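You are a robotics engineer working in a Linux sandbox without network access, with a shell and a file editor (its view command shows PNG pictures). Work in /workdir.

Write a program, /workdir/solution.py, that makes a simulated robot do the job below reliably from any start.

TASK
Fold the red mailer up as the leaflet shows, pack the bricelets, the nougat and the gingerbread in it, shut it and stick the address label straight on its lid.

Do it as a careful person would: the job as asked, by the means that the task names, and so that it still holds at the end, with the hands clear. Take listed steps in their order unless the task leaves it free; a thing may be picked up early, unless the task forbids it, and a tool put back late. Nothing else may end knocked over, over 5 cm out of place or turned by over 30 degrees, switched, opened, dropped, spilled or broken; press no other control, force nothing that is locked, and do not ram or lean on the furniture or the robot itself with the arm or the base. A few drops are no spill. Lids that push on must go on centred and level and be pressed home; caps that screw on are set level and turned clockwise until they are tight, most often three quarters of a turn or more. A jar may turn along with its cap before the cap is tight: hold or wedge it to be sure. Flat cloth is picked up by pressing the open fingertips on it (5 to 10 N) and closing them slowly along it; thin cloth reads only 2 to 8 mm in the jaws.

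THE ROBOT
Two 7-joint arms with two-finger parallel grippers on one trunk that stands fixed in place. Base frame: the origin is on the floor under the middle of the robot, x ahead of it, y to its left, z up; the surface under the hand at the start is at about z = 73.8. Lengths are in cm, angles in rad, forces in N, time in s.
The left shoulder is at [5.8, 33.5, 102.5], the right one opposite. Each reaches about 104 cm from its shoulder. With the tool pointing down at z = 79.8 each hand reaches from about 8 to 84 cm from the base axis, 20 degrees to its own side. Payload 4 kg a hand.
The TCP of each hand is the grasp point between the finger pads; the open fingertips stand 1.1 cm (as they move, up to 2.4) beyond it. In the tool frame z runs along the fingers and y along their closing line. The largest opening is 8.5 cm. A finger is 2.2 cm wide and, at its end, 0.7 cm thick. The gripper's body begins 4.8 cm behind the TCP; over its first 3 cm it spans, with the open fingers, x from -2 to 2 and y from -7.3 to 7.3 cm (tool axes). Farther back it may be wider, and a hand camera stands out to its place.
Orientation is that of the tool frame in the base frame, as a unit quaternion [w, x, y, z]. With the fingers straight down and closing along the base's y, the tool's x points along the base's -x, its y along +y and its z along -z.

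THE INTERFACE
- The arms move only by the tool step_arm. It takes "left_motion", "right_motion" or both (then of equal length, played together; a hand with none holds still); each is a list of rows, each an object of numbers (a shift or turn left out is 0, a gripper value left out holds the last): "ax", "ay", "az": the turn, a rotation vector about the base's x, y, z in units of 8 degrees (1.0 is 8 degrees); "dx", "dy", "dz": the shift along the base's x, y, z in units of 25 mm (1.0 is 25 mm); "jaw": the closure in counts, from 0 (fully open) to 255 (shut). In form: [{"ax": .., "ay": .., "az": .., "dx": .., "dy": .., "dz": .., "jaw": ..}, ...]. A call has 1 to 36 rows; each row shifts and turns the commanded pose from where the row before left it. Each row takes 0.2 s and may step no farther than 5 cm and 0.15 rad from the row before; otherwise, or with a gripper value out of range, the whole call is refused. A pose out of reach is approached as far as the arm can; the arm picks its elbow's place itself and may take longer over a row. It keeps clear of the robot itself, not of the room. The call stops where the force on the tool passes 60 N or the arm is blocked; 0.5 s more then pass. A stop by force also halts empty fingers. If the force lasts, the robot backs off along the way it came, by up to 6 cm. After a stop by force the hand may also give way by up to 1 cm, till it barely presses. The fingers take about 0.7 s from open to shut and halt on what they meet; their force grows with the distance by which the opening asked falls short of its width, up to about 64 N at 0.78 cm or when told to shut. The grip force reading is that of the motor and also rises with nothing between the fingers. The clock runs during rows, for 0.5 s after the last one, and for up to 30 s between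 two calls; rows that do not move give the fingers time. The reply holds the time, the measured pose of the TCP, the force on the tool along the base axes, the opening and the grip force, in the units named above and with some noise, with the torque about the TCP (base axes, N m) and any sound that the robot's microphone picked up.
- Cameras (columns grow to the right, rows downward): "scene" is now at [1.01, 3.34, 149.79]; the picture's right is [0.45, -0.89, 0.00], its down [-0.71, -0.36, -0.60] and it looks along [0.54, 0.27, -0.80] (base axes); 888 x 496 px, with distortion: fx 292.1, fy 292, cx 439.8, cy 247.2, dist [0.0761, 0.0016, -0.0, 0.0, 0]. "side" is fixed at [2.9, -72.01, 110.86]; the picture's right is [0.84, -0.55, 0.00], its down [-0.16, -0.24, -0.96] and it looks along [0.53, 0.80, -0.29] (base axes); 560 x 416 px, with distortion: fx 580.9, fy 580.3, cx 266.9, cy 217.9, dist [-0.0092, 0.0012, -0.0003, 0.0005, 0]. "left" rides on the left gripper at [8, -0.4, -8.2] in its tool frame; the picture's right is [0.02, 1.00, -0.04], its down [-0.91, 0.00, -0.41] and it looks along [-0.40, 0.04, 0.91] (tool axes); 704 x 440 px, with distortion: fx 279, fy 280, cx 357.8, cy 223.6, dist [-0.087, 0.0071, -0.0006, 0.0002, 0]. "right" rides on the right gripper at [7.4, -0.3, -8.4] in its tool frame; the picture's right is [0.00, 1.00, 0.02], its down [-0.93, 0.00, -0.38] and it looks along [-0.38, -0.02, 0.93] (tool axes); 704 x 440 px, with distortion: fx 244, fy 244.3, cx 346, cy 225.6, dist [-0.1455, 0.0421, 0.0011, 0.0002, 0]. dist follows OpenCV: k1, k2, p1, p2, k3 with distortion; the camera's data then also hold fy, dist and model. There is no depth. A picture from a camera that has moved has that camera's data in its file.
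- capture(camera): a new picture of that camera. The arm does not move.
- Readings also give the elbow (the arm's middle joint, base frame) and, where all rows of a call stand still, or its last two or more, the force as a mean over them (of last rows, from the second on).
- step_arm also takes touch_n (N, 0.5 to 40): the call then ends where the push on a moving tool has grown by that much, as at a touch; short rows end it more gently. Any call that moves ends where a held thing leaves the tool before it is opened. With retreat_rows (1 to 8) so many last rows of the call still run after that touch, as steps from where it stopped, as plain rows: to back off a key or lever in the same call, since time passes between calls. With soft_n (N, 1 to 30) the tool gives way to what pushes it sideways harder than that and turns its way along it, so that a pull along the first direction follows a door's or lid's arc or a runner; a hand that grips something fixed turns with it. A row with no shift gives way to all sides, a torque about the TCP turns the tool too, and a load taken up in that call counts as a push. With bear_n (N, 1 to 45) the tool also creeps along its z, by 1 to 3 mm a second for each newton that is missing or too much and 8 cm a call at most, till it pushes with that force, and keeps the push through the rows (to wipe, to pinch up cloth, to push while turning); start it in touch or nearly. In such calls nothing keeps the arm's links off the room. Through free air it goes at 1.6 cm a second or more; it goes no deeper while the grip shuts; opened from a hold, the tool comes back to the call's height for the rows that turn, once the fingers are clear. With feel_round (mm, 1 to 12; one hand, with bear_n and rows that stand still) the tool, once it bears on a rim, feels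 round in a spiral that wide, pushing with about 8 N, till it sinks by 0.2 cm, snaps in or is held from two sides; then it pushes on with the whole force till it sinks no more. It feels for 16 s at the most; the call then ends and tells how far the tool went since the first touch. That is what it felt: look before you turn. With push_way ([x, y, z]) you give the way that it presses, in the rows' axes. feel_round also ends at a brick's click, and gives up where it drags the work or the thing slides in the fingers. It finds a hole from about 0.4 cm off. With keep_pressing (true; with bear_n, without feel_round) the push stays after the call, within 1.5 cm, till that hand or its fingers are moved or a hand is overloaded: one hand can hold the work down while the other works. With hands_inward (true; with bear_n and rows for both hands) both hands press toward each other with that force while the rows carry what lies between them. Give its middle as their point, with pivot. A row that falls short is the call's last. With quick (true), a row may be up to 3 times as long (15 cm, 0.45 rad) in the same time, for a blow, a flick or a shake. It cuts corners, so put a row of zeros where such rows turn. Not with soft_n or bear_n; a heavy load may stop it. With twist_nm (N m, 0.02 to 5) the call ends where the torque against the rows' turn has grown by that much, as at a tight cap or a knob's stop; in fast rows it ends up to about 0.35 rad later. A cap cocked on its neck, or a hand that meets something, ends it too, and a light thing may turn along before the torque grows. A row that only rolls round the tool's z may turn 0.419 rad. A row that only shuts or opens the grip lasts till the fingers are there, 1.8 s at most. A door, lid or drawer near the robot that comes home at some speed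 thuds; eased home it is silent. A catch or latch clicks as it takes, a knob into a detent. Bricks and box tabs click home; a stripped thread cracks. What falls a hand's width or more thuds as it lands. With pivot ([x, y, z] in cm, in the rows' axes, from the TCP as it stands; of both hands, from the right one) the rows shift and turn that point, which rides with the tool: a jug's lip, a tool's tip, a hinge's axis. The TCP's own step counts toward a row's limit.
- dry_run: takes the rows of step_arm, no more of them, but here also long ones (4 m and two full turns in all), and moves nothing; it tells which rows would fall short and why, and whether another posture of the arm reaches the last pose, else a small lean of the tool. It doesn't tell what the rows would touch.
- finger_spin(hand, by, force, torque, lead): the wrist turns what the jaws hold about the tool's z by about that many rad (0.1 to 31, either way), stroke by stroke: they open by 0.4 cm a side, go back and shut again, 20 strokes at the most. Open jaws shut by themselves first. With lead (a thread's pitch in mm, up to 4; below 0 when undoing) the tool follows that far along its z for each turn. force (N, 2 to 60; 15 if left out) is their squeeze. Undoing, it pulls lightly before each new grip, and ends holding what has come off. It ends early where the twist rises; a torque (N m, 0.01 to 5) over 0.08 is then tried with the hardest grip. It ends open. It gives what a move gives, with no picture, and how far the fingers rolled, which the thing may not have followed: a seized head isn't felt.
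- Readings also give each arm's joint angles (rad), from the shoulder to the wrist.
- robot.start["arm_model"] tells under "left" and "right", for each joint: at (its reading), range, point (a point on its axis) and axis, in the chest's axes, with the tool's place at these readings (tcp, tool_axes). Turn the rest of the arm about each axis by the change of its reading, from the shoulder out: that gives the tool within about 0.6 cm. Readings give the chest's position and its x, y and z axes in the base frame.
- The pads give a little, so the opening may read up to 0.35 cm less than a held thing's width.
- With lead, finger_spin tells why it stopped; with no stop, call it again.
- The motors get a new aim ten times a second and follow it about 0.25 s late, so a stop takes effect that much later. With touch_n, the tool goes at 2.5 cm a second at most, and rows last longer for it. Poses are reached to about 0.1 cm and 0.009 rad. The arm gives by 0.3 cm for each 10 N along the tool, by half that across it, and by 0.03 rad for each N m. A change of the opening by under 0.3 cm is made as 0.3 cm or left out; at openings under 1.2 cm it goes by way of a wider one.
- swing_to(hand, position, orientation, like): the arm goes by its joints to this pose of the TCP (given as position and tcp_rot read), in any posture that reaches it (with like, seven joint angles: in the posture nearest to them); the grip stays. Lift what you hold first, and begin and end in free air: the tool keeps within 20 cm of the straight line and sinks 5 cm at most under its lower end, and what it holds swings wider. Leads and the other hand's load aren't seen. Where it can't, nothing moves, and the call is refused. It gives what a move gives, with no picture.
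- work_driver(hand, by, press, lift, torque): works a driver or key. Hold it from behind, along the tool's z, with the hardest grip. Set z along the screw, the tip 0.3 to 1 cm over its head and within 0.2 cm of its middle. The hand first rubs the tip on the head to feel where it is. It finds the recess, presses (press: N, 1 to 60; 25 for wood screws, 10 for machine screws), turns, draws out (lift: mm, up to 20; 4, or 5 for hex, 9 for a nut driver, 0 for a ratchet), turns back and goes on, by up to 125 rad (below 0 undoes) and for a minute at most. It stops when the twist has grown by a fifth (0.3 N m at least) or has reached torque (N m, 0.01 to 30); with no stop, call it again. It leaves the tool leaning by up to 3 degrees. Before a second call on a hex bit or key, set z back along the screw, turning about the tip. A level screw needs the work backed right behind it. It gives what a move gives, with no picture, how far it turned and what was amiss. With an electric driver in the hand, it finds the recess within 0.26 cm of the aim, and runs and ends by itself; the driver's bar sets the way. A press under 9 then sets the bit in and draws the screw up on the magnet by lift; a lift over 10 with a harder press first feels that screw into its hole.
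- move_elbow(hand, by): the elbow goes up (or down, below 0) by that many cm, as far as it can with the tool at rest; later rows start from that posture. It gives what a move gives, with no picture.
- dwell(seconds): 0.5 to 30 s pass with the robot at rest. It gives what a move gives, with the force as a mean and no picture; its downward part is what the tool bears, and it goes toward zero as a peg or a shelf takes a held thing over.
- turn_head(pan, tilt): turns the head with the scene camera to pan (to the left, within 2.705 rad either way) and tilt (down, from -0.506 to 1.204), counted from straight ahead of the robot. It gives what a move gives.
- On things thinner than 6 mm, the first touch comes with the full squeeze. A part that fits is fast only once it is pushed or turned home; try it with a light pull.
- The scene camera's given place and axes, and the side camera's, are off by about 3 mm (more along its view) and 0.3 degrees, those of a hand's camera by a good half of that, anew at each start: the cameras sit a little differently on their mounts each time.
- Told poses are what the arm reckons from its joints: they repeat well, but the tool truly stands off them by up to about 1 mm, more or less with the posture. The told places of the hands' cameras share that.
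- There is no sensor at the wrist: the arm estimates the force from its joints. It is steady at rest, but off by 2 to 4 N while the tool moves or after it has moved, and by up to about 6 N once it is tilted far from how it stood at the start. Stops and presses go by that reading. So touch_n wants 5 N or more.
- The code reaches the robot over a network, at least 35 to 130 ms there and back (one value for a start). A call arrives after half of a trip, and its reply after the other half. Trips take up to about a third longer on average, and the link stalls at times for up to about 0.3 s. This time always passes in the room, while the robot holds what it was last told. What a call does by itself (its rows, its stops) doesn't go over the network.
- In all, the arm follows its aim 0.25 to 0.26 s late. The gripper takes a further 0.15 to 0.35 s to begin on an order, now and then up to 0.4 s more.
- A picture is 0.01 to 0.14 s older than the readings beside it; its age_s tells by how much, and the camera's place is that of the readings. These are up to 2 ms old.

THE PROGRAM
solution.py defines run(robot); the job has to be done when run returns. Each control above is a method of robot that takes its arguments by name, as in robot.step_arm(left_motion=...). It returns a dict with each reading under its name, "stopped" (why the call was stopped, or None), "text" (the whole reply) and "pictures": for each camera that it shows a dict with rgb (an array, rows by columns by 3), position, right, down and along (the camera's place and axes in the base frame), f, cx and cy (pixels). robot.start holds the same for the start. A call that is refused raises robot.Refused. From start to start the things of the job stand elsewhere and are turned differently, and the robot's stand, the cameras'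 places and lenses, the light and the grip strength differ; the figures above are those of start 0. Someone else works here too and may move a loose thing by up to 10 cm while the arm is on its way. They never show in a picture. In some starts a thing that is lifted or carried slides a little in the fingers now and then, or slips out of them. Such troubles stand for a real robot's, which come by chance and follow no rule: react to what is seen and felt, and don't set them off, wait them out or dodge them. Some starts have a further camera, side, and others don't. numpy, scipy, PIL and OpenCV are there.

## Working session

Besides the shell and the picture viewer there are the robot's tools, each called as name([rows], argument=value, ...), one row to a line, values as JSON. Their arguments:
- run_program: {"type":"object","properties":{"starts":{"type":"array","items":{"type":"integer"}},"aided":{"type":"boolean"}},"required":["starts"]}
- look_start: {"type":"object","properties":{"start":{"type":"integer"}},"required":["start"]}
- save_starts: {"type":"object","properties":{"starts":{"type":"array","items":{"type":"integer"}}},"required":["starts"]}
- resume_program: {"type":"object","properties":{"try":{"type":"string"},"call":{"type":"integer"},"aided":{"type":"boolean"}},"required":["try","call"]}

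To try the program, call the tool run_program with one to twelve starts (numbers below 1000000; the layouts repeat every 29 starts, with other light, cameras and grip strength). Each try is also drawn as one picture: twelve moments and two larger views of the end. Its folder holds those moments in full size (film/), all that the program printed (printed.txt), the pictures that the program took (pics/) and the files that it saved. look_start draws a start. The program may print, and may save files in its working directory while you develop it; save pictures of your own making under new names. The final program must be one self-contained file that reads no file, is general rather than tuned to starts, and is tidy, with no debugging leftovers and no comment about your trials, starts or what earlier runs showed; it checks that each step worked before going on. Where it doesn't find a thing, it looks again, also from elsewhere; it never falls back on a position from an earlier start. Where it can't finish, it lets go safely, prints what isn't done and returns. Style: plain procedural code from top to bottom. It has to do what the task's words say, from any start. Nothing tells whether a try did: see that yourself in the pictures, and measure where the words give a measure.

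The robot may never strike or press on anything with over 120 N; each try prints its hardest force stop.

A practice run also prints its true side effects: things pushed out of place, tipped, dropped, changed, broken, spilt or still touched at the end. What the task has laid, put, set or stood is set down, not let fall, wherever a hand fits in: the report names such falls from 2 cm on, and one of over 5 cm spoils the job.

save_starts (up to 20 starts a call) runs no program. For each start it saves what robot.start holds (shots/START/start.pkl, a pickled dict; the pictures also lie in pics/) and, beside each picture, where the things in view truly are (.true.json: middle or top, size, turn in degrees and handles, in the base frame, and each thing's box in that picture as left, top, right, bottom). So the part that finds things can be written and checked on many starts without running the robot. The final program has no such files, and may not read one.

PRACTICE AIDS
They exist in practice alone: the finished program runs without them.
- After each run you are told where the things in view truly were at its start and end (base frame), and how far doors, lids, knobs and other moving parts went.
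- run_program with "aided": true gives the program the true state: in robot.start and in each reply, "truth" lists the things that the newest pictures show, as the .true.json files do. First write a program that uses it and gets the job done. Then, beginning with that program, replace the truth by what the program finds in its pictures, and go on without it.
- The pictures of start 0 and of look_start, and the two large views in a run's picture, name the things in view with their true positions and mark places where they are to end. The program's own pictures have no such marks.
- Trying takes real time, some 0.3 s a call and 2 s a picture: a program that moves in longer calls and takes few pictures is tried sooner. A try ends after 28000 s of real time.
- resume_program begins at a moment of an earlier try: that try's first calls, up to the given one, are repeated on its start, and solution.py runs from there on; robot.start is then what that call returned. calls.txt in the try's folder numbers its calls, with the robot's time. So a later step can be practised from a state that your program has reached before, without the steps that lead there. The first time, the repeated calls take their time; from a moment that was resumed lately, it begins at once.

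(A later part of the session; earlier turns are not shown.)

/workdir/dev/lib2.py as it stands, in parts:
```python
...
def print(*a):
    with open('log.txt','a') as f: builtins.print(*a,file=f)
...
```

```bash
cd /workdir && cat > dev/lat.py <<'E'
import sys,glob,collections
R=[]
for f in sorted(glob.glob(f'/workdir/runs/{sys.argv[1]}_*/log.txt')):
    s=f.split('start')[1].split('/')[0]
    for l in open(f):
        if l.startswith('EXP'):
            p=l.split(); a,g0,g,F,t,c=map(float,p[-6:]); R.append(([s]+p[1:-6],F-70*(g-a)>7 or c>0,l.strip()[4:],g-a))
print(len(R),sum(r[1] for r in R))
for i in range(len(R[0][0])):
    C=collections.defaultdict(lambda:[0,0])
    for k,e,*_ in R: C[k[i]][0]+=e; C[k[i]][1]+=1
    print({k:f'{a}/{b}' for k,(a,b) in sorted(C.items())})
for r in [r for r in R if r[1]][:int(sys.argv[2])]: print(r[0][0],r[2])
E
python3 dev/lat.py 051 24
```

```text
990 31
{'30': '3/330', '4': '6/330', '5': '22/330'}
{'bricelets': '11/330', 'gingerbread': '5/330', 'nougat': '15/330'}
{'0.08': '10/207', '0.15': '20/246', '0.22': '1/297', '0.29': '0/240'}
{'0.35': '7/324', '0.6': '13/312', '1.3': '11/354'}
{'c': '10/333', 'n': '11/336', 't': '10/321'}
{'j': '9/510', 'm': '22/480'}
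30 bricelets 0.08 0.6 c m 5.13 5.75 5.19 58.9 1.1 0
30 gingerbread 0.15 1.3 c m 5.05 6.40 5.19 27.1 1.4 0
30 gingerbread 0.15 0.35 n m 5.05 5.52 5.19 26.0 1.0 0
4 bricelets 0.22 1.3 t m 5.01 6.37 5.16 20.4 1.2 0
4 bricelets 0.15 0.6 c m 5.08 5.72 5.13 49.8 1.2 0
4 nougat 0.15 1.3 n m 4.15 5.51 4.21 20.5 1.0 0
4 nougat 0.15 0.6 t j 4.15 4.81 4.24 3.3 2.0 1
4 nougat 0.15 1.3 n j 4.15 5.51 4.24 3.2 2.2 1
4 gingerbread 0.15 0.6 n m 5.23 5.89 5.32 50.9 2.2 0
5 bricelets 0.08 0.6 n j 5.06 5.69 6.00 0.0 2.0 1
5 bricelets 0.08 0.6 n j 5.06 5.69 5.09 39.3 1.4 0
5 bricelets 0.08 0.6 n m 5.06 5.69 5.09 40.4 1.2 0
5 bricelets 0.08 0.35 c m 5.06 5.47 5.09 39.2 1.2 0
5 bricelets 0.08 0.35 c j 5.06 5.47 5.09 39.8 1.2 0
5 bricelets 0.08 0.6 t m 5.06 5.71 5.52 1.8 2.4 1
5 bricelets 0.15 0.6 n m 4.99 5.64 5.11 17.1 1.0 0
5 bricelets 0.08 1.3 n j 5.06 6.36 5.09 40.4 1.3 0
5 nougat 0.15 0.6 t m 3.75 4.39 3.84 15.9 1.0 0
5 nougat 0.15 0.35 t m 3.75 4.13 3.84 14.6 1.3 0
5 nougat 0.15 0.35 t j 3.75 4.15 3.84 16.1 2.0 0
5 nougat 0.15 0.6 t j 3.75 4.39 3.84 15.3 1.1 0
5 nougat 0.15 1.3 c m 3.75 5.11 3.84 15.6 1.2 0
5 nougat 0.15 1.3 c m 3.75 5.11 3.89 4.2 2.6 1
5 nougat 0.15 0.35 c m 3.75 4.08 3.84 15.5 1.2 0
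```

```bash
cd /workdir && ls src dev && rm -f src/x_exp.py.bak && mv src/x_exp.py dev/x_exp.py; wc -l src/*.py && cat dev/mk && cat src/e_cartons.py
```

```text
dev:
B
L
ed.py
fake.py
fake2.py
h.py
lat.py
lg
lib0.py
lib1.py
lib2.py
mk
mont.py
rect.py
run.py
st1.py
st2.py
st3.py
summ.py
x_label.py

src:
a_base.py
b_vision.py
c_find.py
d_prep.py
e_cartons.py
f_fold.py
g_lid.py
h_label.py
x_exp.py
y_run.py
z_dev.py
  228 src/a_base.py
  280 src/b_vision.py
  103 src/c_find.py
  156 src/d_prep.py
  143 src/e_cartons.py
  298 src/f_fold.py
  127 src/g_lid.py
   92 src/h_label.py
   41 src/y_run.py
   70 src/z_dev.py
 1538 total
#!/usr/bin/env python3
"""dev/mk [final | TO | TRY FROM [TO]] : builds solution.py"""
import sys,glob,re,base64,zlib,pickle
a=sys.argv[1:]; s=''.join(open(f).read() for f in sorted(glob.glob('/workdir/src/[a-y]_*.py')) if not(a==['final'] and '/x_' in f))
if a!=['final']:
    st,fr,to=None,0,99
    if len(a)==1: to=int(a[0])
    elif a:
        fr=int(a[1]); to=int(a[2]) if len(a)>2 else 99; d=glob.glob(f'/workdir/runs/{a[0]}')[0]; b=open(f'{d}/state{fr}.pkl','rb').read(); st=base64.b64encode(zlib.compress(b)); print('resume',d.split('/')[-1],'call',pickle.loads(b)['n'])
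    names=list(dict.fromkeys(re.findall(r'^        \("[^"]+", (\w+)',open('/workdir/src/y_run.py').read(),re.M)))
    s+=f'\n_STATE={st!r}\n_FROM,_TO,_STEPS={fr},{to},{names}\n'+open('/workdir/src/z_dev.py').read()
open('/workdir/solution.py','w').write(s); compile(s,'solution.py','exec')
# ---------------------------------------------------------------- the cartons

def over_carton(carton, height, opening, back=0.0):
    """The right hand with its jaws across a carton and its fingertips at that height over the table."""
    yaw = wrap(carton["yaw"], 180)
    tool = frame(-UP, (cos(yaw), sin(yaw), 0))
    tcp = vec(carton["x"], carton["y"], state.table + height + finger_length(min(carton["width"], opening)))
    return tcp - back * tool[:, 0], tool, opening


def holding():
    return state.readings["right_grip_force"] > 0.5


def find_again(name):
    go(RIGHT, home(RIGHT))
    state.cartons[name] = look_round(lambda view: spot_carton(name, view), name)


def distance_to_others(name):
    return distance_to([rectangle(carton)[0] for other, carton in state.cartons.items() if other != name])


def push_clear(name, distance):
    """Pushes a carton lengthwise off or away from its neighbours."""
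    carton, from_mailer = state.cartons[name], distance_to(mailer(state.box))

    def room(way):
        finger = shifted(carton, (-way * (carton["length"] / 2 + 1.8), 0, 0), length=2.2, width=2.7)
        goal = shifted(carton, (way * 9, 0, 0))
        free = distance(finger) > 0 and on_table(rectangle(goal)[0]).all() and min(from_mailer(finger), from_mailer(goal)) > 2
        return free, distance({**goal, "length": 2.2, "width": carton["width"] + 4})

    way = max(SIDES, key=room)
    first, last = [shifted(carton, (way * (u - carton["length"] / 2), 0, 0)) for u in (-1.8, 7.9)]
    go(RIGHT, over_carton(first, 8, 0), over_carton(first, 3.5, 0))
    if not go(RIGHT, over_carton(first, 0.5, 0), touch_n=8):
        go(RIGHT, over_carton(last, 0.5, 0), step=0.8)
    go(RIGHT, here(RIGHT, (0, 0, 9)))
    find_again(name)


def gauge(name, carton):
    """Nudges a carton to and fro between the jaws: its play there tells its width better than its edges do."""
    opening, offsets = carton["width"] + 0.7, []
    go(RIGHT, here(RIGHT, opening=opening))
    for way in SIDES:
        go(RIGHT, over_carton(shifted(carton, (0, 0.85 * way, 0)), 0.4, opening), step=0.4)
        seen = measure_carton(name, look(RIGHT)[0], shifted(carton, (0, 0.5 * way, 0)))
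        offsets.append(local(seen, pose(RIGHT)[0])[1])
    play = np.clip(offsets[1] - offsets[0], 0.45, 0.95)
    state.widths[name] = max(gap(RIGHT) - play, state.widths.get(name, 0))
    return shifted(carton, (0, 0.85 - play / 2, 0), width=state.widths[name])


def squeeze(carton, depth):
    """Shuts the jaws just enough to hold a soft carton, in one short step from rest."""
    for opening in carton["width"] - depth - 0.08 * np.arange(6):
        go(RIGHT, over_carton(carton, 0.4, opening + 0.42))
        go(RIGHT, here(RIGHT, opening=opening))
        if state.readings["right_grip_force"] > 1.4:
            break
    return opening


def pick(name):
    """Takes a carton gently by its long sides and lifts it a little."""
    depth = 0.22
    for _ in range(7):
        carton = state.cartons[name]
        go(RIGHT, over_carton(carton, 11, OPEN, 6))
        seen = spot_carton(name, look(RIGHT)[0])
        if seen["fit"] < 0.6:
            find_again(name)
            continue
        state.cartons[name] = seen
        if apart(seen, carton) > 2:
            continue
        opening, distance = seen["width"] + 1.4, distance_to_others(name)
        if distance({**seen, "length": 2.2, "width": opening + 2}) == 0:
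            push_clear(name, distance)
            continue
        go(RIGHT, over_carton(seen, 3.5, opening))
        again = measure_carton(name, look(RIGHT)[0], seen)
        if again["fit"] > 0.4 and apart(again, seen) < 0.7 and not go(RIGHT, over_carton(seen, 0.4, opening), touch_n=8):
            seen = gauge(name, seen)
            go(RIGHT, over_carton(seen, 3, squeeze(seen, depth)), step=1.5)
            if holding():
                return seen
            depth += 0.02
        go(RIGHT, here(RIGHT, opening=opening))
        go(RIGHT, here(RIGHT, (0, 0, 9)))
    raise Trouble(f"the {name} could not be picked up")


def set_aside(name, spot):
    spot = {**spot, "width": pick(name)["width"]}
    grip = state.aim[RIGHT][2]
    go(RIGHT, over_carton(spot, 3, grip), step=2.5)
    if holding():
        go(RIGHT, over_carton(spot, 0.5, grip), touch_n=10)
    go(RIGHT, here(RIGHT, opening=spot["width"] + 1.4))
    go(RIGHT, here(RIGHT, (0, 0, 6)))
    find_again(name)


def pack(name):
    """Lays a carton on the pile in the middle of the box, where the wings and the tuck pass it."""
    height = max(CARD + CARTON_HEIGHT * (len(CARTONS) - len(state.cartons)) + 0.9, 1.4)
    tool = down(-90, 0, -0.09)
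    for _ in range(5):
        width = pick(name)["width"]
        grip, (u, v, _) = state.aim[RIGHT][2], fingertips(RIGHT)
        go(RIGHT, here(RIGHT, (max(0, 29 - u) * (v > 0), 0, 0)), at((27, -2, 3.5), down(-90), grip))
        locate(OPEN_BOX)
        for point in ((18, -2, 9.5), (0, -2, 9.5), (0, -0.3, 7)):
            if holding():
                go(RIGHT, at(point, tool, grip))
        if holding():
            go(RIGHT, at((0, 0.2, height), tool, grip), touch_n=12)
            go(RIGHT, here(RIGHT, opening=width + 0.6))
        opening = state.aim[RIGHT][2]
        if fingertips(RIGHT)[0] < 9:
            go(RIGHT, at((0, -0.5, 8), tool, opening), at((0, -2, 12), tool, opening), step=2)
        go(RIGHT, at((6, -2, 12), tool, OPEN))
        packed = inside(name, height + 0.7)
        go(RIGHT, at((26, -2, 12), tool, OPEN))
        if packed:
            del state.cartons[name]
            return
        find_again(name)
    raise Trouble(f"the {name} kept slipping")


def inside(name, top):
    """Whether the right hand's camera sees a carton in the box."""
    view, (length, width) = look(RIGHT)[0], CARTONS[name]
    guess = dict(zip("xyz", placed(state.box, (0, 0, top))), yaw=state.box["yaw"], length=length, width=width)
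    colour = COLOURS.get(name) or pale_at(guess)
    seen = measure_carton(name, view, match_area([view], colour, rectangle, [guess], {"x": 2, "y": 2, "yaw": 20}, 12))
    return seen["fit"] > 0.4 and apart(seen, guess) < 6
```

```bash
cd /workdir && cat src/a_base.py src/y_run.py src/z_dev.py
```

```text
"""Folds the red mailer, packs three cartons into it, shuts it and labels it.

Lengths are in cm and angles in degrees. Most motions are written in the frame of the thing in
work: u to its right, v away from the robot, z up. A side is -1 for left and 1 for right, and names
the hand on that side as well. A waypoint is (TCP position, tool axes, jaw opening) in the base frame.
"""
from types import SimpleNamespace

import cv2
import numpy as np
from scipy.ndimage import gaussian_filter1d, map_coordinates
from scipy.spatial.transform import Rotation

X, Y, UP = np.eye(3)
LEFT, RIGHT = SIDES = (-1, 1)
HAND = {LEFT: "left", RIGHT: "right"}
OPEN = 8.5
CARD = 0.19
ELBOW_OUT = [-0.6, 0.55, -1.25, 1.45, 0.5, 1.5, 2.5]

state = SimpleNamespace()


class Trouble(Exception):
    """A step did not work."""


# ---------------------------------------------------------------- geometry

def vec(*values):
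    return np.array(values, float)


def unit(v):
    return np.asarray(v, float) / np.linalg.norm(v, axis=-1, keepdims=True)


def sin(angle):
    return np.sin(np.radians(angle))


def cos(angle):
    return np.cos(np.radians(angle))


def bearing(v):
    return np.degrees(np.arctan2(v[1], v[0]))


def wrap(angle, period=360):
    return (angle + period / 2) % period - period / 2


def span(first, last, step):
    return np.linspace(first, last, int(np.ceil(abs(last - first) / step)) + 1)


def turn(axis, angle):
    return cv2.Rodrigues(unit(axis) * np.radians(angle))[0]


def frame(z, x):
    z = unit(z)
    x = unit(vec(*x) - z * (z @ x))
    return np.stack([x, np.cross(z, x), z], 1)


def down(camera, lean_u=0.0, lean_v=0.0):
    """Tool axes pointing down, the camera at that angle from +v toward +u, the wrist leaning by these slopes."""
    return frame((-lean_u, -lean_v, -1), (sin(camera), cos(camera), 0))


def finger_length(opening):
    """How far the fingertips stand beyond the TCP."""
    return np.sqrt(5.75 ** 2 - (opening / 2 - 0.57) ** 2) - 3.3


def work_at(place):
    """Makes a thing's place the frame of the motions that follow."""
    state.origin = vec(place["x"], place["y"], place["z"])
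    state.axes = turn(UP, place["yaw"])


def at(point, tool, opening=0.0, finger=0):
    """The waypoint that puts the fingertips at a point; with finger +-1, the inner edge of that fingertip."""
    tcp = vec(*point) - tool[:, 2] * finger_length(opening) - finger * tool[:, 1] * opening / 2
    return state.origin + state.axes @ tcp, state.axes @ tool, opening


# ---------------------------------------------------------------- motion

def read(reply):
    state.readings.update(reply)
    return reply


def pose(side):
    w, x, y, z = state.readings[HAND[side] + "_tcp_rot"]
    return vec(*state.readings[HAND[side] + "_position"]), Rotation.from_quat([x, y, z, w]).as_matrix()


def gap(side):
    return state.readings[HAND[side] + "_finger_gap"]


def force(side):
    return vec(*state.readings[HAND[side] + "_contact_force"])


def shoulder(side):
    return vec(*state.readings["chest position"]) + vec(5.8, -side * 33.5, 0)


def leeway(side, waypoint):
    """How far the wrist stays within the arm's reach."""
    distance = np.linalg.norm(waypoint[0] - 31 * waypoint[1][:, 2] - shoulder(side))
    return min(distance - 25, 73 - distance)


def fingertips(side):
    tcp, tool = pose(side)
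    return state.axes.T @ (tcp + tool[:, 2] * finger_length(gap(side)) - state.origin)


def here(side, shift=(0, 0, 0), opening=None):
    tcp, tool, asked = state.aim[side]
    return tcp + state.axes @ vec(*shift), tool, asked if opening is None else opening


def wait(seconds):
    read(state.robot.dwell(seconds=seconds))


def turn_between(a, b):
    return Rotation.from_matrix(b[1] @ a[1].T).as_rotvec()


def blend(side, a, b, part):
    """A waypoint between two others; the wrist rolls the way round that its joint range allows."""
    leans, rolls = [], []
    for _, tool, _ in (a, b):
        across = np.cross(-UP, tool[:, 2])
        size = np.linalg.norm(across)
        leans.append(across / max(size, 1e-9) * np.arctan2(size, -tool[2, 2]))
        roll = bearing(cv2.Rodrigues(-leans[-1])[0] @ tool[:, 0])
        rolls.append(wrap(roll - 45 * side) + 45 * side)
    roll = rolls[0] + (rolls[1] - rolls[0]) * part
    lean = cv2.Rodrigues(leans[0] + (leans[1] - leans[0]) * part)[0]
    return a[0] + (b[0] - a[0]) * part, lean @ frame(-UP, (cos(roll), sin(roll), 0)), a[2] + (b[2] - a[2]) * part


def row(a, b):
    values = [*(b[0] - a[0]) / 2.5, *np.degrees(turn_between(a, b)) / 8, np.clip(255 * (1 - b[2] / OPEN), 0, 255)]
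    return dict(zip(("dx", "dy", "dz", "ax", "ay", "az", "jaw"), map(float, values)))


def move(paths, step=4.0, turn_step=0.13, **options):
    """Leads one or both hands through their waypoints. Tells whether a touch ended it."""
    ways = {side: [state.aim[side]] for side in paths}
    for goals in zip(*paths.values()):
        count = 1
        for side, goal in zip(paths, goals):
            last = ways[side][-1]
            rates = [turn_between(blend(side, last, goal, f), blend(side, last, goal, f + 0.1)) for f in (0, 0.45, 0.9)]
            count = max(count, np.linalg.norm(goal[0] - last[0]) / step,
                        10 * np.linalg.norm(rates, axis=1).max() / turn_step)
        for side, goal in zip(paths, goals):
            last = ways[side][-1]
            ways[side] += [blend(side, last, goal, f) for f in span(0, 1, 1 / count)[1:]]
    done, total = 0, len(ways[next(iter(paths))]) - 1
    while done < total:
        count = min(36, total - done)
        rows = {}
        for side, way in ways.items():
            points = [state.aim[side]] + way[done + 1:done + 1 + count]
            rows[HAND[side] + "_motion"] = [row(a, b) for a, b in zip(points, points[1:])]
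        reply = read(state.robot.step_arm(**rows, **options))
        stop, short = reply["stopped"], "out of reach" in reply["text"]
        if stop:
            count = min([count] + [int(word) for word in stop.split() if word.isdigit()][:1])
        done += max(count, 1)
        for side, way in ways.items():
            tcp, tool, opening = way[done]
            if stop or short:
                tcp, tool = pose(side)
            elif np.linalg.norm(force(side)) < 4:
                tcp = (tcp + pose(side)[0]) / 2
            state.aim[side] = tcp, tool, opening
        if short:
            raise Trouble("a pose is out of reach")
        if stop and "left the tool" not in stop:
            if "touch_n" in options:
                return True
            raise Trouble("the arm was " + stop)
    return False


def go(side, *way, **options):
    return move({side: way}, **options)


def press(side, newtons):
    """Lowers a hand that is about to touch until it bears with that force."""
    for _ in range(10):
        missing = newtons - force(side)[2]
        if missing < 3:
            return
        go(side, here(side, (0, 0, -missing / 30)), step=0.5)
    raise Trouble("the hand finds nothing to press on")


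def swing(side, waypoint, **options):
    """Goes to a waypoint by the joints."""
    x, y, z, w = map(float, Rotation.from_matrix(waypoint[1]).as_quat())
    read(state.robot.swing_to(hand=HAND[side], position=waypoint[0].tolist(), orientation=[w, x, y, z], **options))
    state.aim[side] = (*pose(side), state.aim[side][2])


def home(side):
    """Where a hand hides nothing on the table from the head's camera."""
    return vec(50, -side * 30, state.table + 32), frame(-UP, -X), OPEN


def swing_home(side):
    """Takes an arm home in its usual posture."""
    swing(side, home(side), like=ELBOW_OUT)


# ---------------------------------------------------------------- the job

def let_go():
    """Opens both hands and lifts them clear."""
    for side in SIDES:
        try:
            state.aim[side] = (*pose(side), gap(side))
            go(side, here(side, opening=min(gap(side) + 2, OPEN)))
            go(side, here(side, (0, 0, max(3, state.table + 22 - pose(side)[0][2]))), step=2)
        except (Trouble, state.robot.Refused) as trouble:
            print(f"The {HAND[side]} hand could not be lifted clear: {trouble}")


def run(robot):
    state.robot, state.readings, state.mounts, state.aim, state.widths = robot, dict(robot.start), {}, {}, {}
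    state.table, state.origin, state.axes = 73.8, np.zeros(3), np.eye(3)
    steps = [
        ("find the things", survey),
        ("make room", make_room),
        ("raise the front wall", raise_front),
        ("raise the back wall", crease_back),
        ("set the back wall upright", set_back),
        ("build the first side", first_side),
        ("build the second side", second_side),
        ("pack the bricelets", pack, "bricelets"),
        ("pack the nougat", pack, "nougat"),
        ("pack the gingerbread", pack, "gingerbread"),
        ("fold the wings", fold_wings),
        ("fold the tuck", fold_tuck),
        ("shut the lid", shut_lid),
        ("take the label", take_label),
        ("stick the label on", lay_label),
    ]
    for number, (_, step, *arguments) in enumerate(steps):
        try:
            step(*arguments)
        except (Trouble, robot.Refused) as trouble:
            let_go()
            print(f"Stopped: {trouble}. Not done: " + ", ".join(entry[0] for entry in steps[number:]) + ".")
            return
    print("The mailer is folded, packed, shut and labelled.")


# ================================================================ development wrapper (not part of the final file)
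import sys as _sys, pickle as _pk, base64 as _b64, traceback as _tb, zlib as _z
_D = dict(n=0, T={}, step=0, sph={})
np.set_printoptions(precision=2, suppress=True, linewidth=200)
def _log(*a):
    with open('log.txt', 'a') as f: print(*a, file=f)
def _short(n): return ''.join(w[0] for w in n.split()) if ' ' in n else n
def _v(a, k=1): return '(' + ' '.join(f'{x:.{k}f}' for x in a) + ')'
class _Proxy:
    def __init__(s, r): s.r = r; s.start = r.start; s.Refused = r.Refused
    def __getattr__(s, name):
        def call(**kw):
            f = _sys._getframe(1)
            while f.f_code.co_name in ('move', 'go', 'wait', 'swing', 'look', '<listcomp>', '<lambda>'): f = f.f_back
            _D['n'] += 1
            try: r = getattr(s.r, name)(**kw)
            except Exception as e: _log('!REFUSED', name, f.f_code.co_name, f.f_lineno, e); raise
            for t in r.get('truth', []) or []: _D['T'][t['name'].replace('red mailer ', '')] = dict(t, n=_D['n'])
            if name == 'capture':
                _D['sph'][_D['n']] = robot_spheres(); _pk.dump(_D['sph'], open('spheres.pkl', 'wb')); return r
            state.readings.update(r); _D['moved'] = _D['n']
            hs = [k for k in SIDES if HAND[k] + '_motion' in kw or kw.get('hand') == HAND[k]] or SIDES
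            _log(f"#{_D['n']} {f.f_code.co_name}:{f.f_lineno}", *[f"{HAND[k][0].upper()}{_v(fingertips(k))} g{gap(k):.2f}/{r[HAND[k]+'_grip_force']:.1f} F{_v(state.axes.T @ r[HAND[k]+'_contact_force'], 0)}" for k in hs], _truth(_D['n']))
            with open('joints.txt', 'a') as o: print(_D['n'], f.f_code.co_name, *r['left_joint angles'], *r['right_joint angles'], file=o)
            if r['stopped']: _log('!STOP', r['stopped'][:100])
            for l in r['text'].split('\n'):
                if l != 'taken' and not l.startswith(('t:', 'left_', 'right_', 'chest', 'head pan', 'stopped in row')) and 'joints allow' not in l:
                    _log('!TEXT', l[:250], *([r['left_joint angles'], r['right_joint angles']] if 'reach' in l else []))
            return r
        return call
def _truth(since):
    m = _D['T'].get('red mailer')
    if not m or m['n'] < since: return ''
    return f"| {_v(state.axes.T @ (vec(*m['centre']) - state.origin))} {wrap(m['yaw'] - bearing(state.axes[:, 0])):.0f} t{m['tilt']} " + ' '.join(f"{_short(n)}={t['now']:.0f}" for n, t in sorted(_D['T'].items()) if 'now' in t and abs(t['now']) > 1.5 and t['n'] >= since)
def _show(p, keys=None): return ' '.join(f"{k if isinstance(k, str) else k[0] + str(k[1])}={p[k]:.{2 if k in ('x','y','z','fit','width') else 1}f}" for k in (keys or p) if k in p and (keys or p[k]))
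def _wrap(name, after):
    f = globals()[name]
    def g(*a, **k):
        r = f(*a, **k); after(r, *a, **k); return r
    globals()[name] = g
def _thing(n, p, off=0):
    t = _D['T'].get(n)
    return f"| err {_v(placed(p, (0, off, 0)) - t['centre'])} {wrap(p['yaw'] - t['yaw'], 180):.1f} {t['size']} t{t['tilt']}" if t and t['n'] > _D.get('moved', 0) else ''
_wrap('locate', lambda r, creases=None, *a, **k: _log('=box', _show(state.box, ['x', 'y', 'yaw', *(creases or {}), 'fit']), _truth(_D.get('moved', 0))))
_wrap('measure_carton', lambda r, n, *a: _log('=' + n, _show(r), _thing(n, r)))
_wrap('measure_label', lambda r, *a, **k: _log('=label', _show(r), _thing('address label', r, BAND / 2)))
_wrap('find_edge', lambda r, *a: _log('=edge', _show(r)))
_wrap('calibrate', lambda r: _log('=cal', _show(state.box, ['x', 'y', 'z', 'yaw', 'fit']), (_D['T'].get('red mailer') or {}).get('centre')))
_wrap('choose_places', lambda r: _log('=places', _show(state.overhang), _show(state.bench)))
_wrap('match_outline', lambda r, v, c, sh, *a: r['fit'] <= 0.6 and sh is mailer and _log('!lowfit', _show(r)))
def _step(name):
    f = globals()[name]
    def g(*a):
        if _sys._getframe(1).f_code.co_name != 'run': return f(*a)
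        i = _D['step']; _D['step'] += 1
        if i < _FROM or i > _TO: return
        if i == _FROM and _STATE:
            d = _pk.loads(_z.decompress(_b64.b64decode(_STATE))); _D['n'] = d.pop('n'); d['readings'].update(state.readings); vars(state).update(d)
        d = {k: v for k, v in vars(state).items() if k != 'robot'}; d['readings'] = {k: v for k, v in d['readings'].items() if k not in ('pictures', 'truth')}
        _pk.dump(dict(d, n=_D['n']), open(f'state{i}.pkl', 'wb'))
        _log(f"STEP {i} {name} {a} call {_D['n']} t {state.readings['t']}", state.readings['left_joint angles'], state.readings['right_joint angles'])
        try: f(*a)
        except Exception: _log('!FAIL', _tb.format_exc()[-700:]); raise
    globals()[name] = g
for _n in _STEPS: _step(_n)
_run = run
def run(robot):
    _run(_Proxy(robot))
```

```bash
cd /workdir && cat src/f_fold.py
```

```text
# ---------------------------------------------------------------- front and back walls

OPEN_BOX = {"back": 4, "lid": 5, "tuck": 3}


def pinching(side):
    return 0.08 < gap(side) < 0.5


def slide_blank():
    """Pushes the flat blank by its edges, with the fingertips' narrow sides, until it lies square over the table's edge."""
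    def pushing(places, height, away):
        paths = {side: [] for side in SIDES}
        for place in places:
            work_at(place)
            for side, (point, outward) in spots.items():
                paths[side].append(at(point + (1.1 + away) * outward + height * UP, down(-90 * outward[0], -0.07 * outward[0])))
        return paths

    for _ in range(8):
        goal, spots = next_push(state.box)
        if goal is None:
            return
        way = way_to(goal, state.box)
        move(pushing(way[:1], 9, 0.8))
        move(pushing(way[:1], 1, 0.8))
        if locate() < 0.6:
            move(pushing(way[:1], -0.25, 0.8), step=0.5)
            move(pushing(way, -0.25, -0.15), step=0.4)
            move(pushing(way[-1:], 0.3, 0.6), step=0.5)
        move({side: [here(side, (0, 0, 9))] for side in SIDES})
        locate(others=[{}] + way[2::2])
    raise Trouble("the blank does not follow the hands")


def press_floor():
    """Slides the blank over the table's edge and sets the nearer hand's open fingertips firmly on its floor."""
    locate()
    for _ in range(3):
        slide_blank()
        side = LEFT if state.box["y"] > 0 else RIGHT
        go(side, *[at((side * 3.8, 2.5, z), down(0), OPEN) for z in (8, 0.6)])
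        if locate() < 0.7:
            press(side, 18)
            return side
        go(side, here(side, (0, 0, 8)))
    raise Trouble("the blank does not stay in place")


def wall_grip(side):
    return down(-side * 90, side * 0.45)


def pinch_front(side, opening, lead):
    """Takes the front wall from above and stands it upright; it may lean outward by the lead."""
    tool = wall_grip(side)
    go(side, at((side * 7.5, -5.85 - lead, 9.5), tool, opening), at((side * 5, -5.85 - lead, 4.3), tool, opening))
    for first in (opening, 2, 2):
        go(side, *[at((side * 5, -5.85 - lead * g / opening, 4.3), tool, g) for g in span(first, 0, 1)])
        wait(0.5)
        if pinching(side) and np.linalg.norm(force(side)) < 9:
            state.box["front"] = 90
            return True
    leave_front(side)
    return False


def leave_front(side):
    go(side, here(side, opening=4))
    go(side, here(side, (side * 3, 0, 8)))


def hook_front(side, angle):
    """Gets a fingertip under the front wall at that angle, creases the wall past upright and takes hold of it."""
    tool, u = down(180, side * 0.1, -0.35), side * 6
    below = [at((u, -13.6, -2.9), tool), at((u, -13, -3.1), tool)] if angle == 0 else []
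    arc = [(a, np.interp(a, [0, 30], [6.1, 5.6])) for a in span(angle, 128, 6)]
    go(side, at((u + side * 12, -8, 14), tool), at((u + side * 5, -14, 9), tool), at((u, -15.2, 2), tool), *below)
    go(side, *[at((u, -6.89 - r * cos(a) - 0.1 * sin(a), r * sin(a) - 0.36), tool) for a, r in arc], step=1)
    go(side, at((u, -11, 4.5), tool), at((u, -12, 9.5), tool))
    return pinch_front(side, OPEN, 2.15)


def raise_front():
    side = state.holder = -press_floor()
    for _ in range(3):
        if hook_front(side, 0):
            return
        locate({"front": 20}, SIDES, ({"front": 0}, {"front": 60}))
    raise Trouble("the front wall did not come up")


def crease_back():
    """Swings the floor over the pinned lid, far enough for the back wall to stay up, and slides the box to its place."""
    side = state.holder

    def swung(angle, radius=11.8):
        wall = np.interp(angle, [90, 150], [90, 115])
        point = (side * 5, 5.85 - radius * cos(angle) - 4.2 * cos(wall), 0.1 + radius * sin(angle) + 4.2 * sin(wall))
        return at(point, turn(X, 90 - wall) @ wall_grip(side))

    go(-side, here(-side, (0, 0, 3)))
    pull = np.clip(state.overhang["x"] - 41, 0, 8)
    state.box.update(zip("xyz", placed(state.overhang, (0, -pull, 0))), yaw=state.overhang["yaw"])
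    work_at(state.box)
    go(side, swung(0, 11.7), step=1)
    pin = down(side * 90, -side * 0.55, -0.15)
    go(-side, at((-side * 6, 29, 4), pin), at((-side * 6, 29, 1), pin))
    press(-side, 22)
    go(side, *[swung(a) for a in span(0, 150, 6)])
    go(side, *[swung(a) for a in span(150, 90, 8)])
    go(-side, here(-side, (0, 0, 3)), at((-side * 18, 24, 14), pin), at((-side * 30, 16, 22), down(180)))
    go(side, *[swung(a, np.interp(a, [0, 20], [11.7, 12])) for a in span(90, 0, 6)])
    creases = {"back": 12, "lid": 5, "tuck": 3}
    locate(creases, others=({"back": 56}, {"back": 20}))
    if not pinching(side) or state.box["back"] < 40:
        raise Trouble("the back wall did not stay up")
    work_at(state.bench)
    go(side, swung(0, 11.7), step=1)
    state.box.update(state.bench)
    locate(creases)


def set_back():
    """Presses the back wall nearly flat onto the floor, so that it springs back no farther than upright."""
    side = state.holder

    def pushing(angle):
        radius = np.interp(angle, [60, 90, 120], [13, 12, 6.3])
        lean = np.interp(angle, [125, 145], [0.8, 0.2])
        point = (side * np.interp(angle, [90, 145], [9.5, 4.5]), 6.95 + radius * cos(angle), 0.2 + radius * sin(angle))
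        return at(point, down(180, side * lean, 0.2))

    pin, tool = down(180, -side * 0.25), down(180, side * 0.8)
    go(-side, at((-side * 22, 1, 8), pin), at((-side * 20.5, 1, 0.6), pin))
    press(-side, 18)
    leave_front(side)
    go(side, at((side * 21, -3, 13), tool), at((side * 21, 17, 9), tool), pushing(state.box["back"] - 17))
    go(side, *[pushing(a) for a in span(state.box["back"] - 17, 161, 6)], step=1.5)
    wait(3)
    go(side, *[pushing(a) for a in span(161, 70, 5)], step=1.5)
    go(side, at((side * 21, 11, 12), tool), at((side * 21, -3, 13), tool))
    go(-side, at((-side * 20.5, 1, 3), pin), *[at((-side * 18.5, 1.2, z), down(180), OPEN) for z in (3, 0.6)])
    press(-side, 22)
    for _ in range(3):
        locate({**OPEN_BOX, "front": 8, "back": 8}, [side], ({"front": 42, "back": 90}, {"front": 42, "back": 60}))
        if hook_front(side, 20):
            return go(-side, here(-side, (0, 0, 8)))
    raise Trouble("the front wall could not be taken again")


# ---------------------------------------------------------------- the double side walls

def fold_ears(side):
    """Sweeps both ears of a side well past square, so that they spring back to about square."""
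    def behind(end, angle, tool, height, radius=4.0):
        along, normal = vec(side * cos(angle), -end * sin(angle), 0), vec(side * sin(angle), end * cos(angle), 0)
        finger = 0.1 + 1.1 * abs(normal @ tool[:, 0]) + 0.9 * abs(normal @ tool[:, 1])
        return vec(side * 9.07, end * 5.85, height) + radius * along + finger * normal

    def under_wing(angle):
        return down(180, side * np.interp(angle, [60, 125], [1.2, 0.8]), np.interp(angle, [60, 125], [0, -0.45]))

    tool = under_wing(0)
    start = behind(1, 0, tool, 2.3) + vec(side * 0.5, 2.7, 0)
    go(side, at(start - 8 * tool[:, 2] + 12 * UP, tool), at(start - 5 * tool[:, 2], tool), at(start, tool))
    go(side, *[at(behind(1, a, under_wing(a), 2, np.interp(a, [0, 60], [4.5, 4])), under_wing(a))
               for a in span(0, 162, 12)], step=1)
    wait(2)
    tool = under_wing(150)
    go(side, *[at(behind(1, a, tool, 2), tool) for a in span(162, 75, 12)], at((side * 13, 0, 3), tool), step=1.5)
    tool = down(180, side * 0.35)
    start = behind(-1, -10, tool, 3)
    go(side, at((side * 14, -1, 10), tool), at(start + 7 * UP, tool), at(start, tool))
    go(side, *[at(behind(-1, a, tool, 3), tool) for a in span(0, 148, 12)], step=1)
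    wait(2)
    go(side, *[at(behind(-1, a, tool, 3), tool) for a in span(148, 70, 12)], at((side * 14, -3, 10), tool), step=1.5)
    state.box.update({("front ear", side): 82, ("back ear", side): 85})


def stand_back_wall(side):
    """Nudges the back wall upright, or its ear would hold the side wall's top up."""
    tool, pushing = down(180, side * 0.8), down(180, side * 0.8, 0.25)
    aside = at((side * 24, 2, 13), tool)
    go(side, aside)
    for v in (6.4, 5.4, None):
        locate({**OPEN_BOX, "back": 10}, [side])
        if state.box["back"] > 86 or v is None:
            return
        go(side, at((side * 21, 15.5, 12), tool), at((side * 9.5, 15.5, 12), tool))
        go(side, at((side * 9.5, v, 12), pushing), step=1)
        go(side, at((side * 9.5, 10, 12), pushing), step=0.3)
        go(side, at((side * 21, 12, 13), tool), aside)


def raise_flap(side, first):
    """Tips the box to get a fingertip under the side flap's end, and lifts the flap upright."""
    roll, pivot, lean = (12, 15.5, 20) if first else (14, 9.4, 0)
    tool, pivot, foot = down(180, side * 0.42), vec(-side * pivot, 0, 0), vec(0, -5.85, 0.1)
    rest = state.aim[-side]

    def held(tip, wall):
        tipping, leaning = turn(Y, -side * tip), turn(X, wall)
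        tcp = pivot + tipping @ (foot + leaning @ (local(state.box, rest[0]) - foot) - pivot)
        return placed(state.box, tcp), state.axes @ tipping @ leaning @ state.axes.T @ rest[1], 0

    def hook(angle, tip=0, shift=(0, 0, 0)):
        end = pivot + turn(Y, -side * tip) @ (vec(side * (9.3 + 14.55 * cos(angle)), -1.5, 14.55 * sin(angle)) - pivot)
        return at(end + 2.6 * tool[:, 2] + 1.35 * side * np.sign(tool[0, 1]) * tool[:, 1] + shift, tool)

    move({-side: [held(roll, 0)], side: [hook(-3, roll, (side * 1.5, 0, 8))]})
    go(side, hook(-3, roll, (side * 1.5, 0, 0)))
    go(side, hook(-3, roll), step=1)
    parts = span(0, 1, 0.15)
    move({-side: [held(roll * (1 - f), lean * min(1, 3 * f)) for f in parts],
          side: [hook(38 * f, roll * (1 - f)) for f in parts]}, step=1)
    go(side, *[hook(a) for a in span(38, 88, 4)])
    go(-side, rest)
    locate({("outer", side): 8}, [-side], ({("outer", side): 88}, {("outer", side): 45}, {("outer", side): 0}))
    return state.box["outer", side] > 70


def roll_in(side):
    """One finger backs the outer wall while the other rolls the inner wall over; shutting the jaws clicks its tabs home."""
    slanted, upright = down(180, side * 0.42), down(180)
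    outer_finger = side * np.sign(upright[0, 1])

    def over(angle, opening):
        radius = np.interp(angle, [0, 90], [4.3, 4.6])
        finger = 0.1 + max(0, 0.7 * cos(angle + 23), 1.35 * cos(angle + 23) - 0.5 * sin(angle + 23))
        u = 9.3 - 0.5 * sin(angle / 2) - radius * sin(angle) + finger * cos(angle)
        z = 7.3 + 0.5 * cos(angle / 2) + radius * cos(angle) + finger * sin(angle)
        return at((side * u, -1.5, z), slanted, opening, -outer_finger)

    def astride(height, opening):
        return at((side * 9.5, -1.5, height), upright, opening, outer_finger)

    go(side, *[over(0, g) for g in span(0, 6.8, 0.5)])
    go(side, *[over(a, 6.8) for a in span(0, 90, 6)])
    go(side, astride(5.2, 4.9), astride(4.5, 4), step=0.15, turn_step=0.04)
    go(side, *[astride(4.3, g) for g in span(3.5, 2.1, 0.35)])
    for height in (3.7, 3.5, 3.3):
        go(side, astride(height, 2), astride(height, 1.5))
        go(side, (*astride(height, 0.7)[:2], 0))
        for _ in range(5):
            wait(1.5)
            if locked := gap(side) < 1:
                break
        go(side, at((side * 9.1, -1.5, height), upright, 3 if locked else 2))
        if locked:
            break
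    go(side, at((side * 9.1, -1.5, 10), upright, 3), at((side * 12, -5, 13), upright, 4), at((side * 22, -5, 14), upright, 4))


def build_side(side, first):
    """Builds one double wall while the other hand holds the front wall."""
    fold_ears(side)
    for _ in range(3):
        stand_back_wall(side)
        if raise_flap(side, first):
            break
        go(side, here(side, (side * 3, -2, 8)))
    else:
        raise Trouble("the side flap did not come up")
    roll_in(side)
    locked, sprung = [{(name, side): angle for name, angle in zip(("outer", "top", "inner", "front ear", "back ear"), angles)}
                      for angles in ((90, 82, 98, 90, 90), (50, 30, 70, 90, 90))]
    locate({**OPEN_BOX, ("outer", side): 5}, [side], (locked, sprung))
    if state.box["outer", side] < 75:
        raise Trouble("the side wall's tabs did not lock")
    state.box.update(locked)


def first_side():
    build_side(-state.holder, True)


def second_side():
    side = state.holder
    leave_front(side)
    go(side, at((side * 24, -6, 16), down(180)))
    for opening, lead in ((4, 0.35), (6, 1.0), (OPEN, 2.15)):
        state.box["front"] = 83
        locate({**OPEN_BOX, "front": 4}, [-side])
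        if pinch_front(-side, opening, lead):
            break
    else:
        raise Trouble("the front wall could not be taken")
    locate(OPEN_BOX, [side])
    build_side(side, False)
    leave_front(-side)
    move({s: [at((s * 24, -6, 16), down(180)), home(s)] for s in SIDES})
    for s in SIDES:
        swing_home(s)
    state.box["front"] = 83
    locate({**OPEN_BOX, "front": 4})
```

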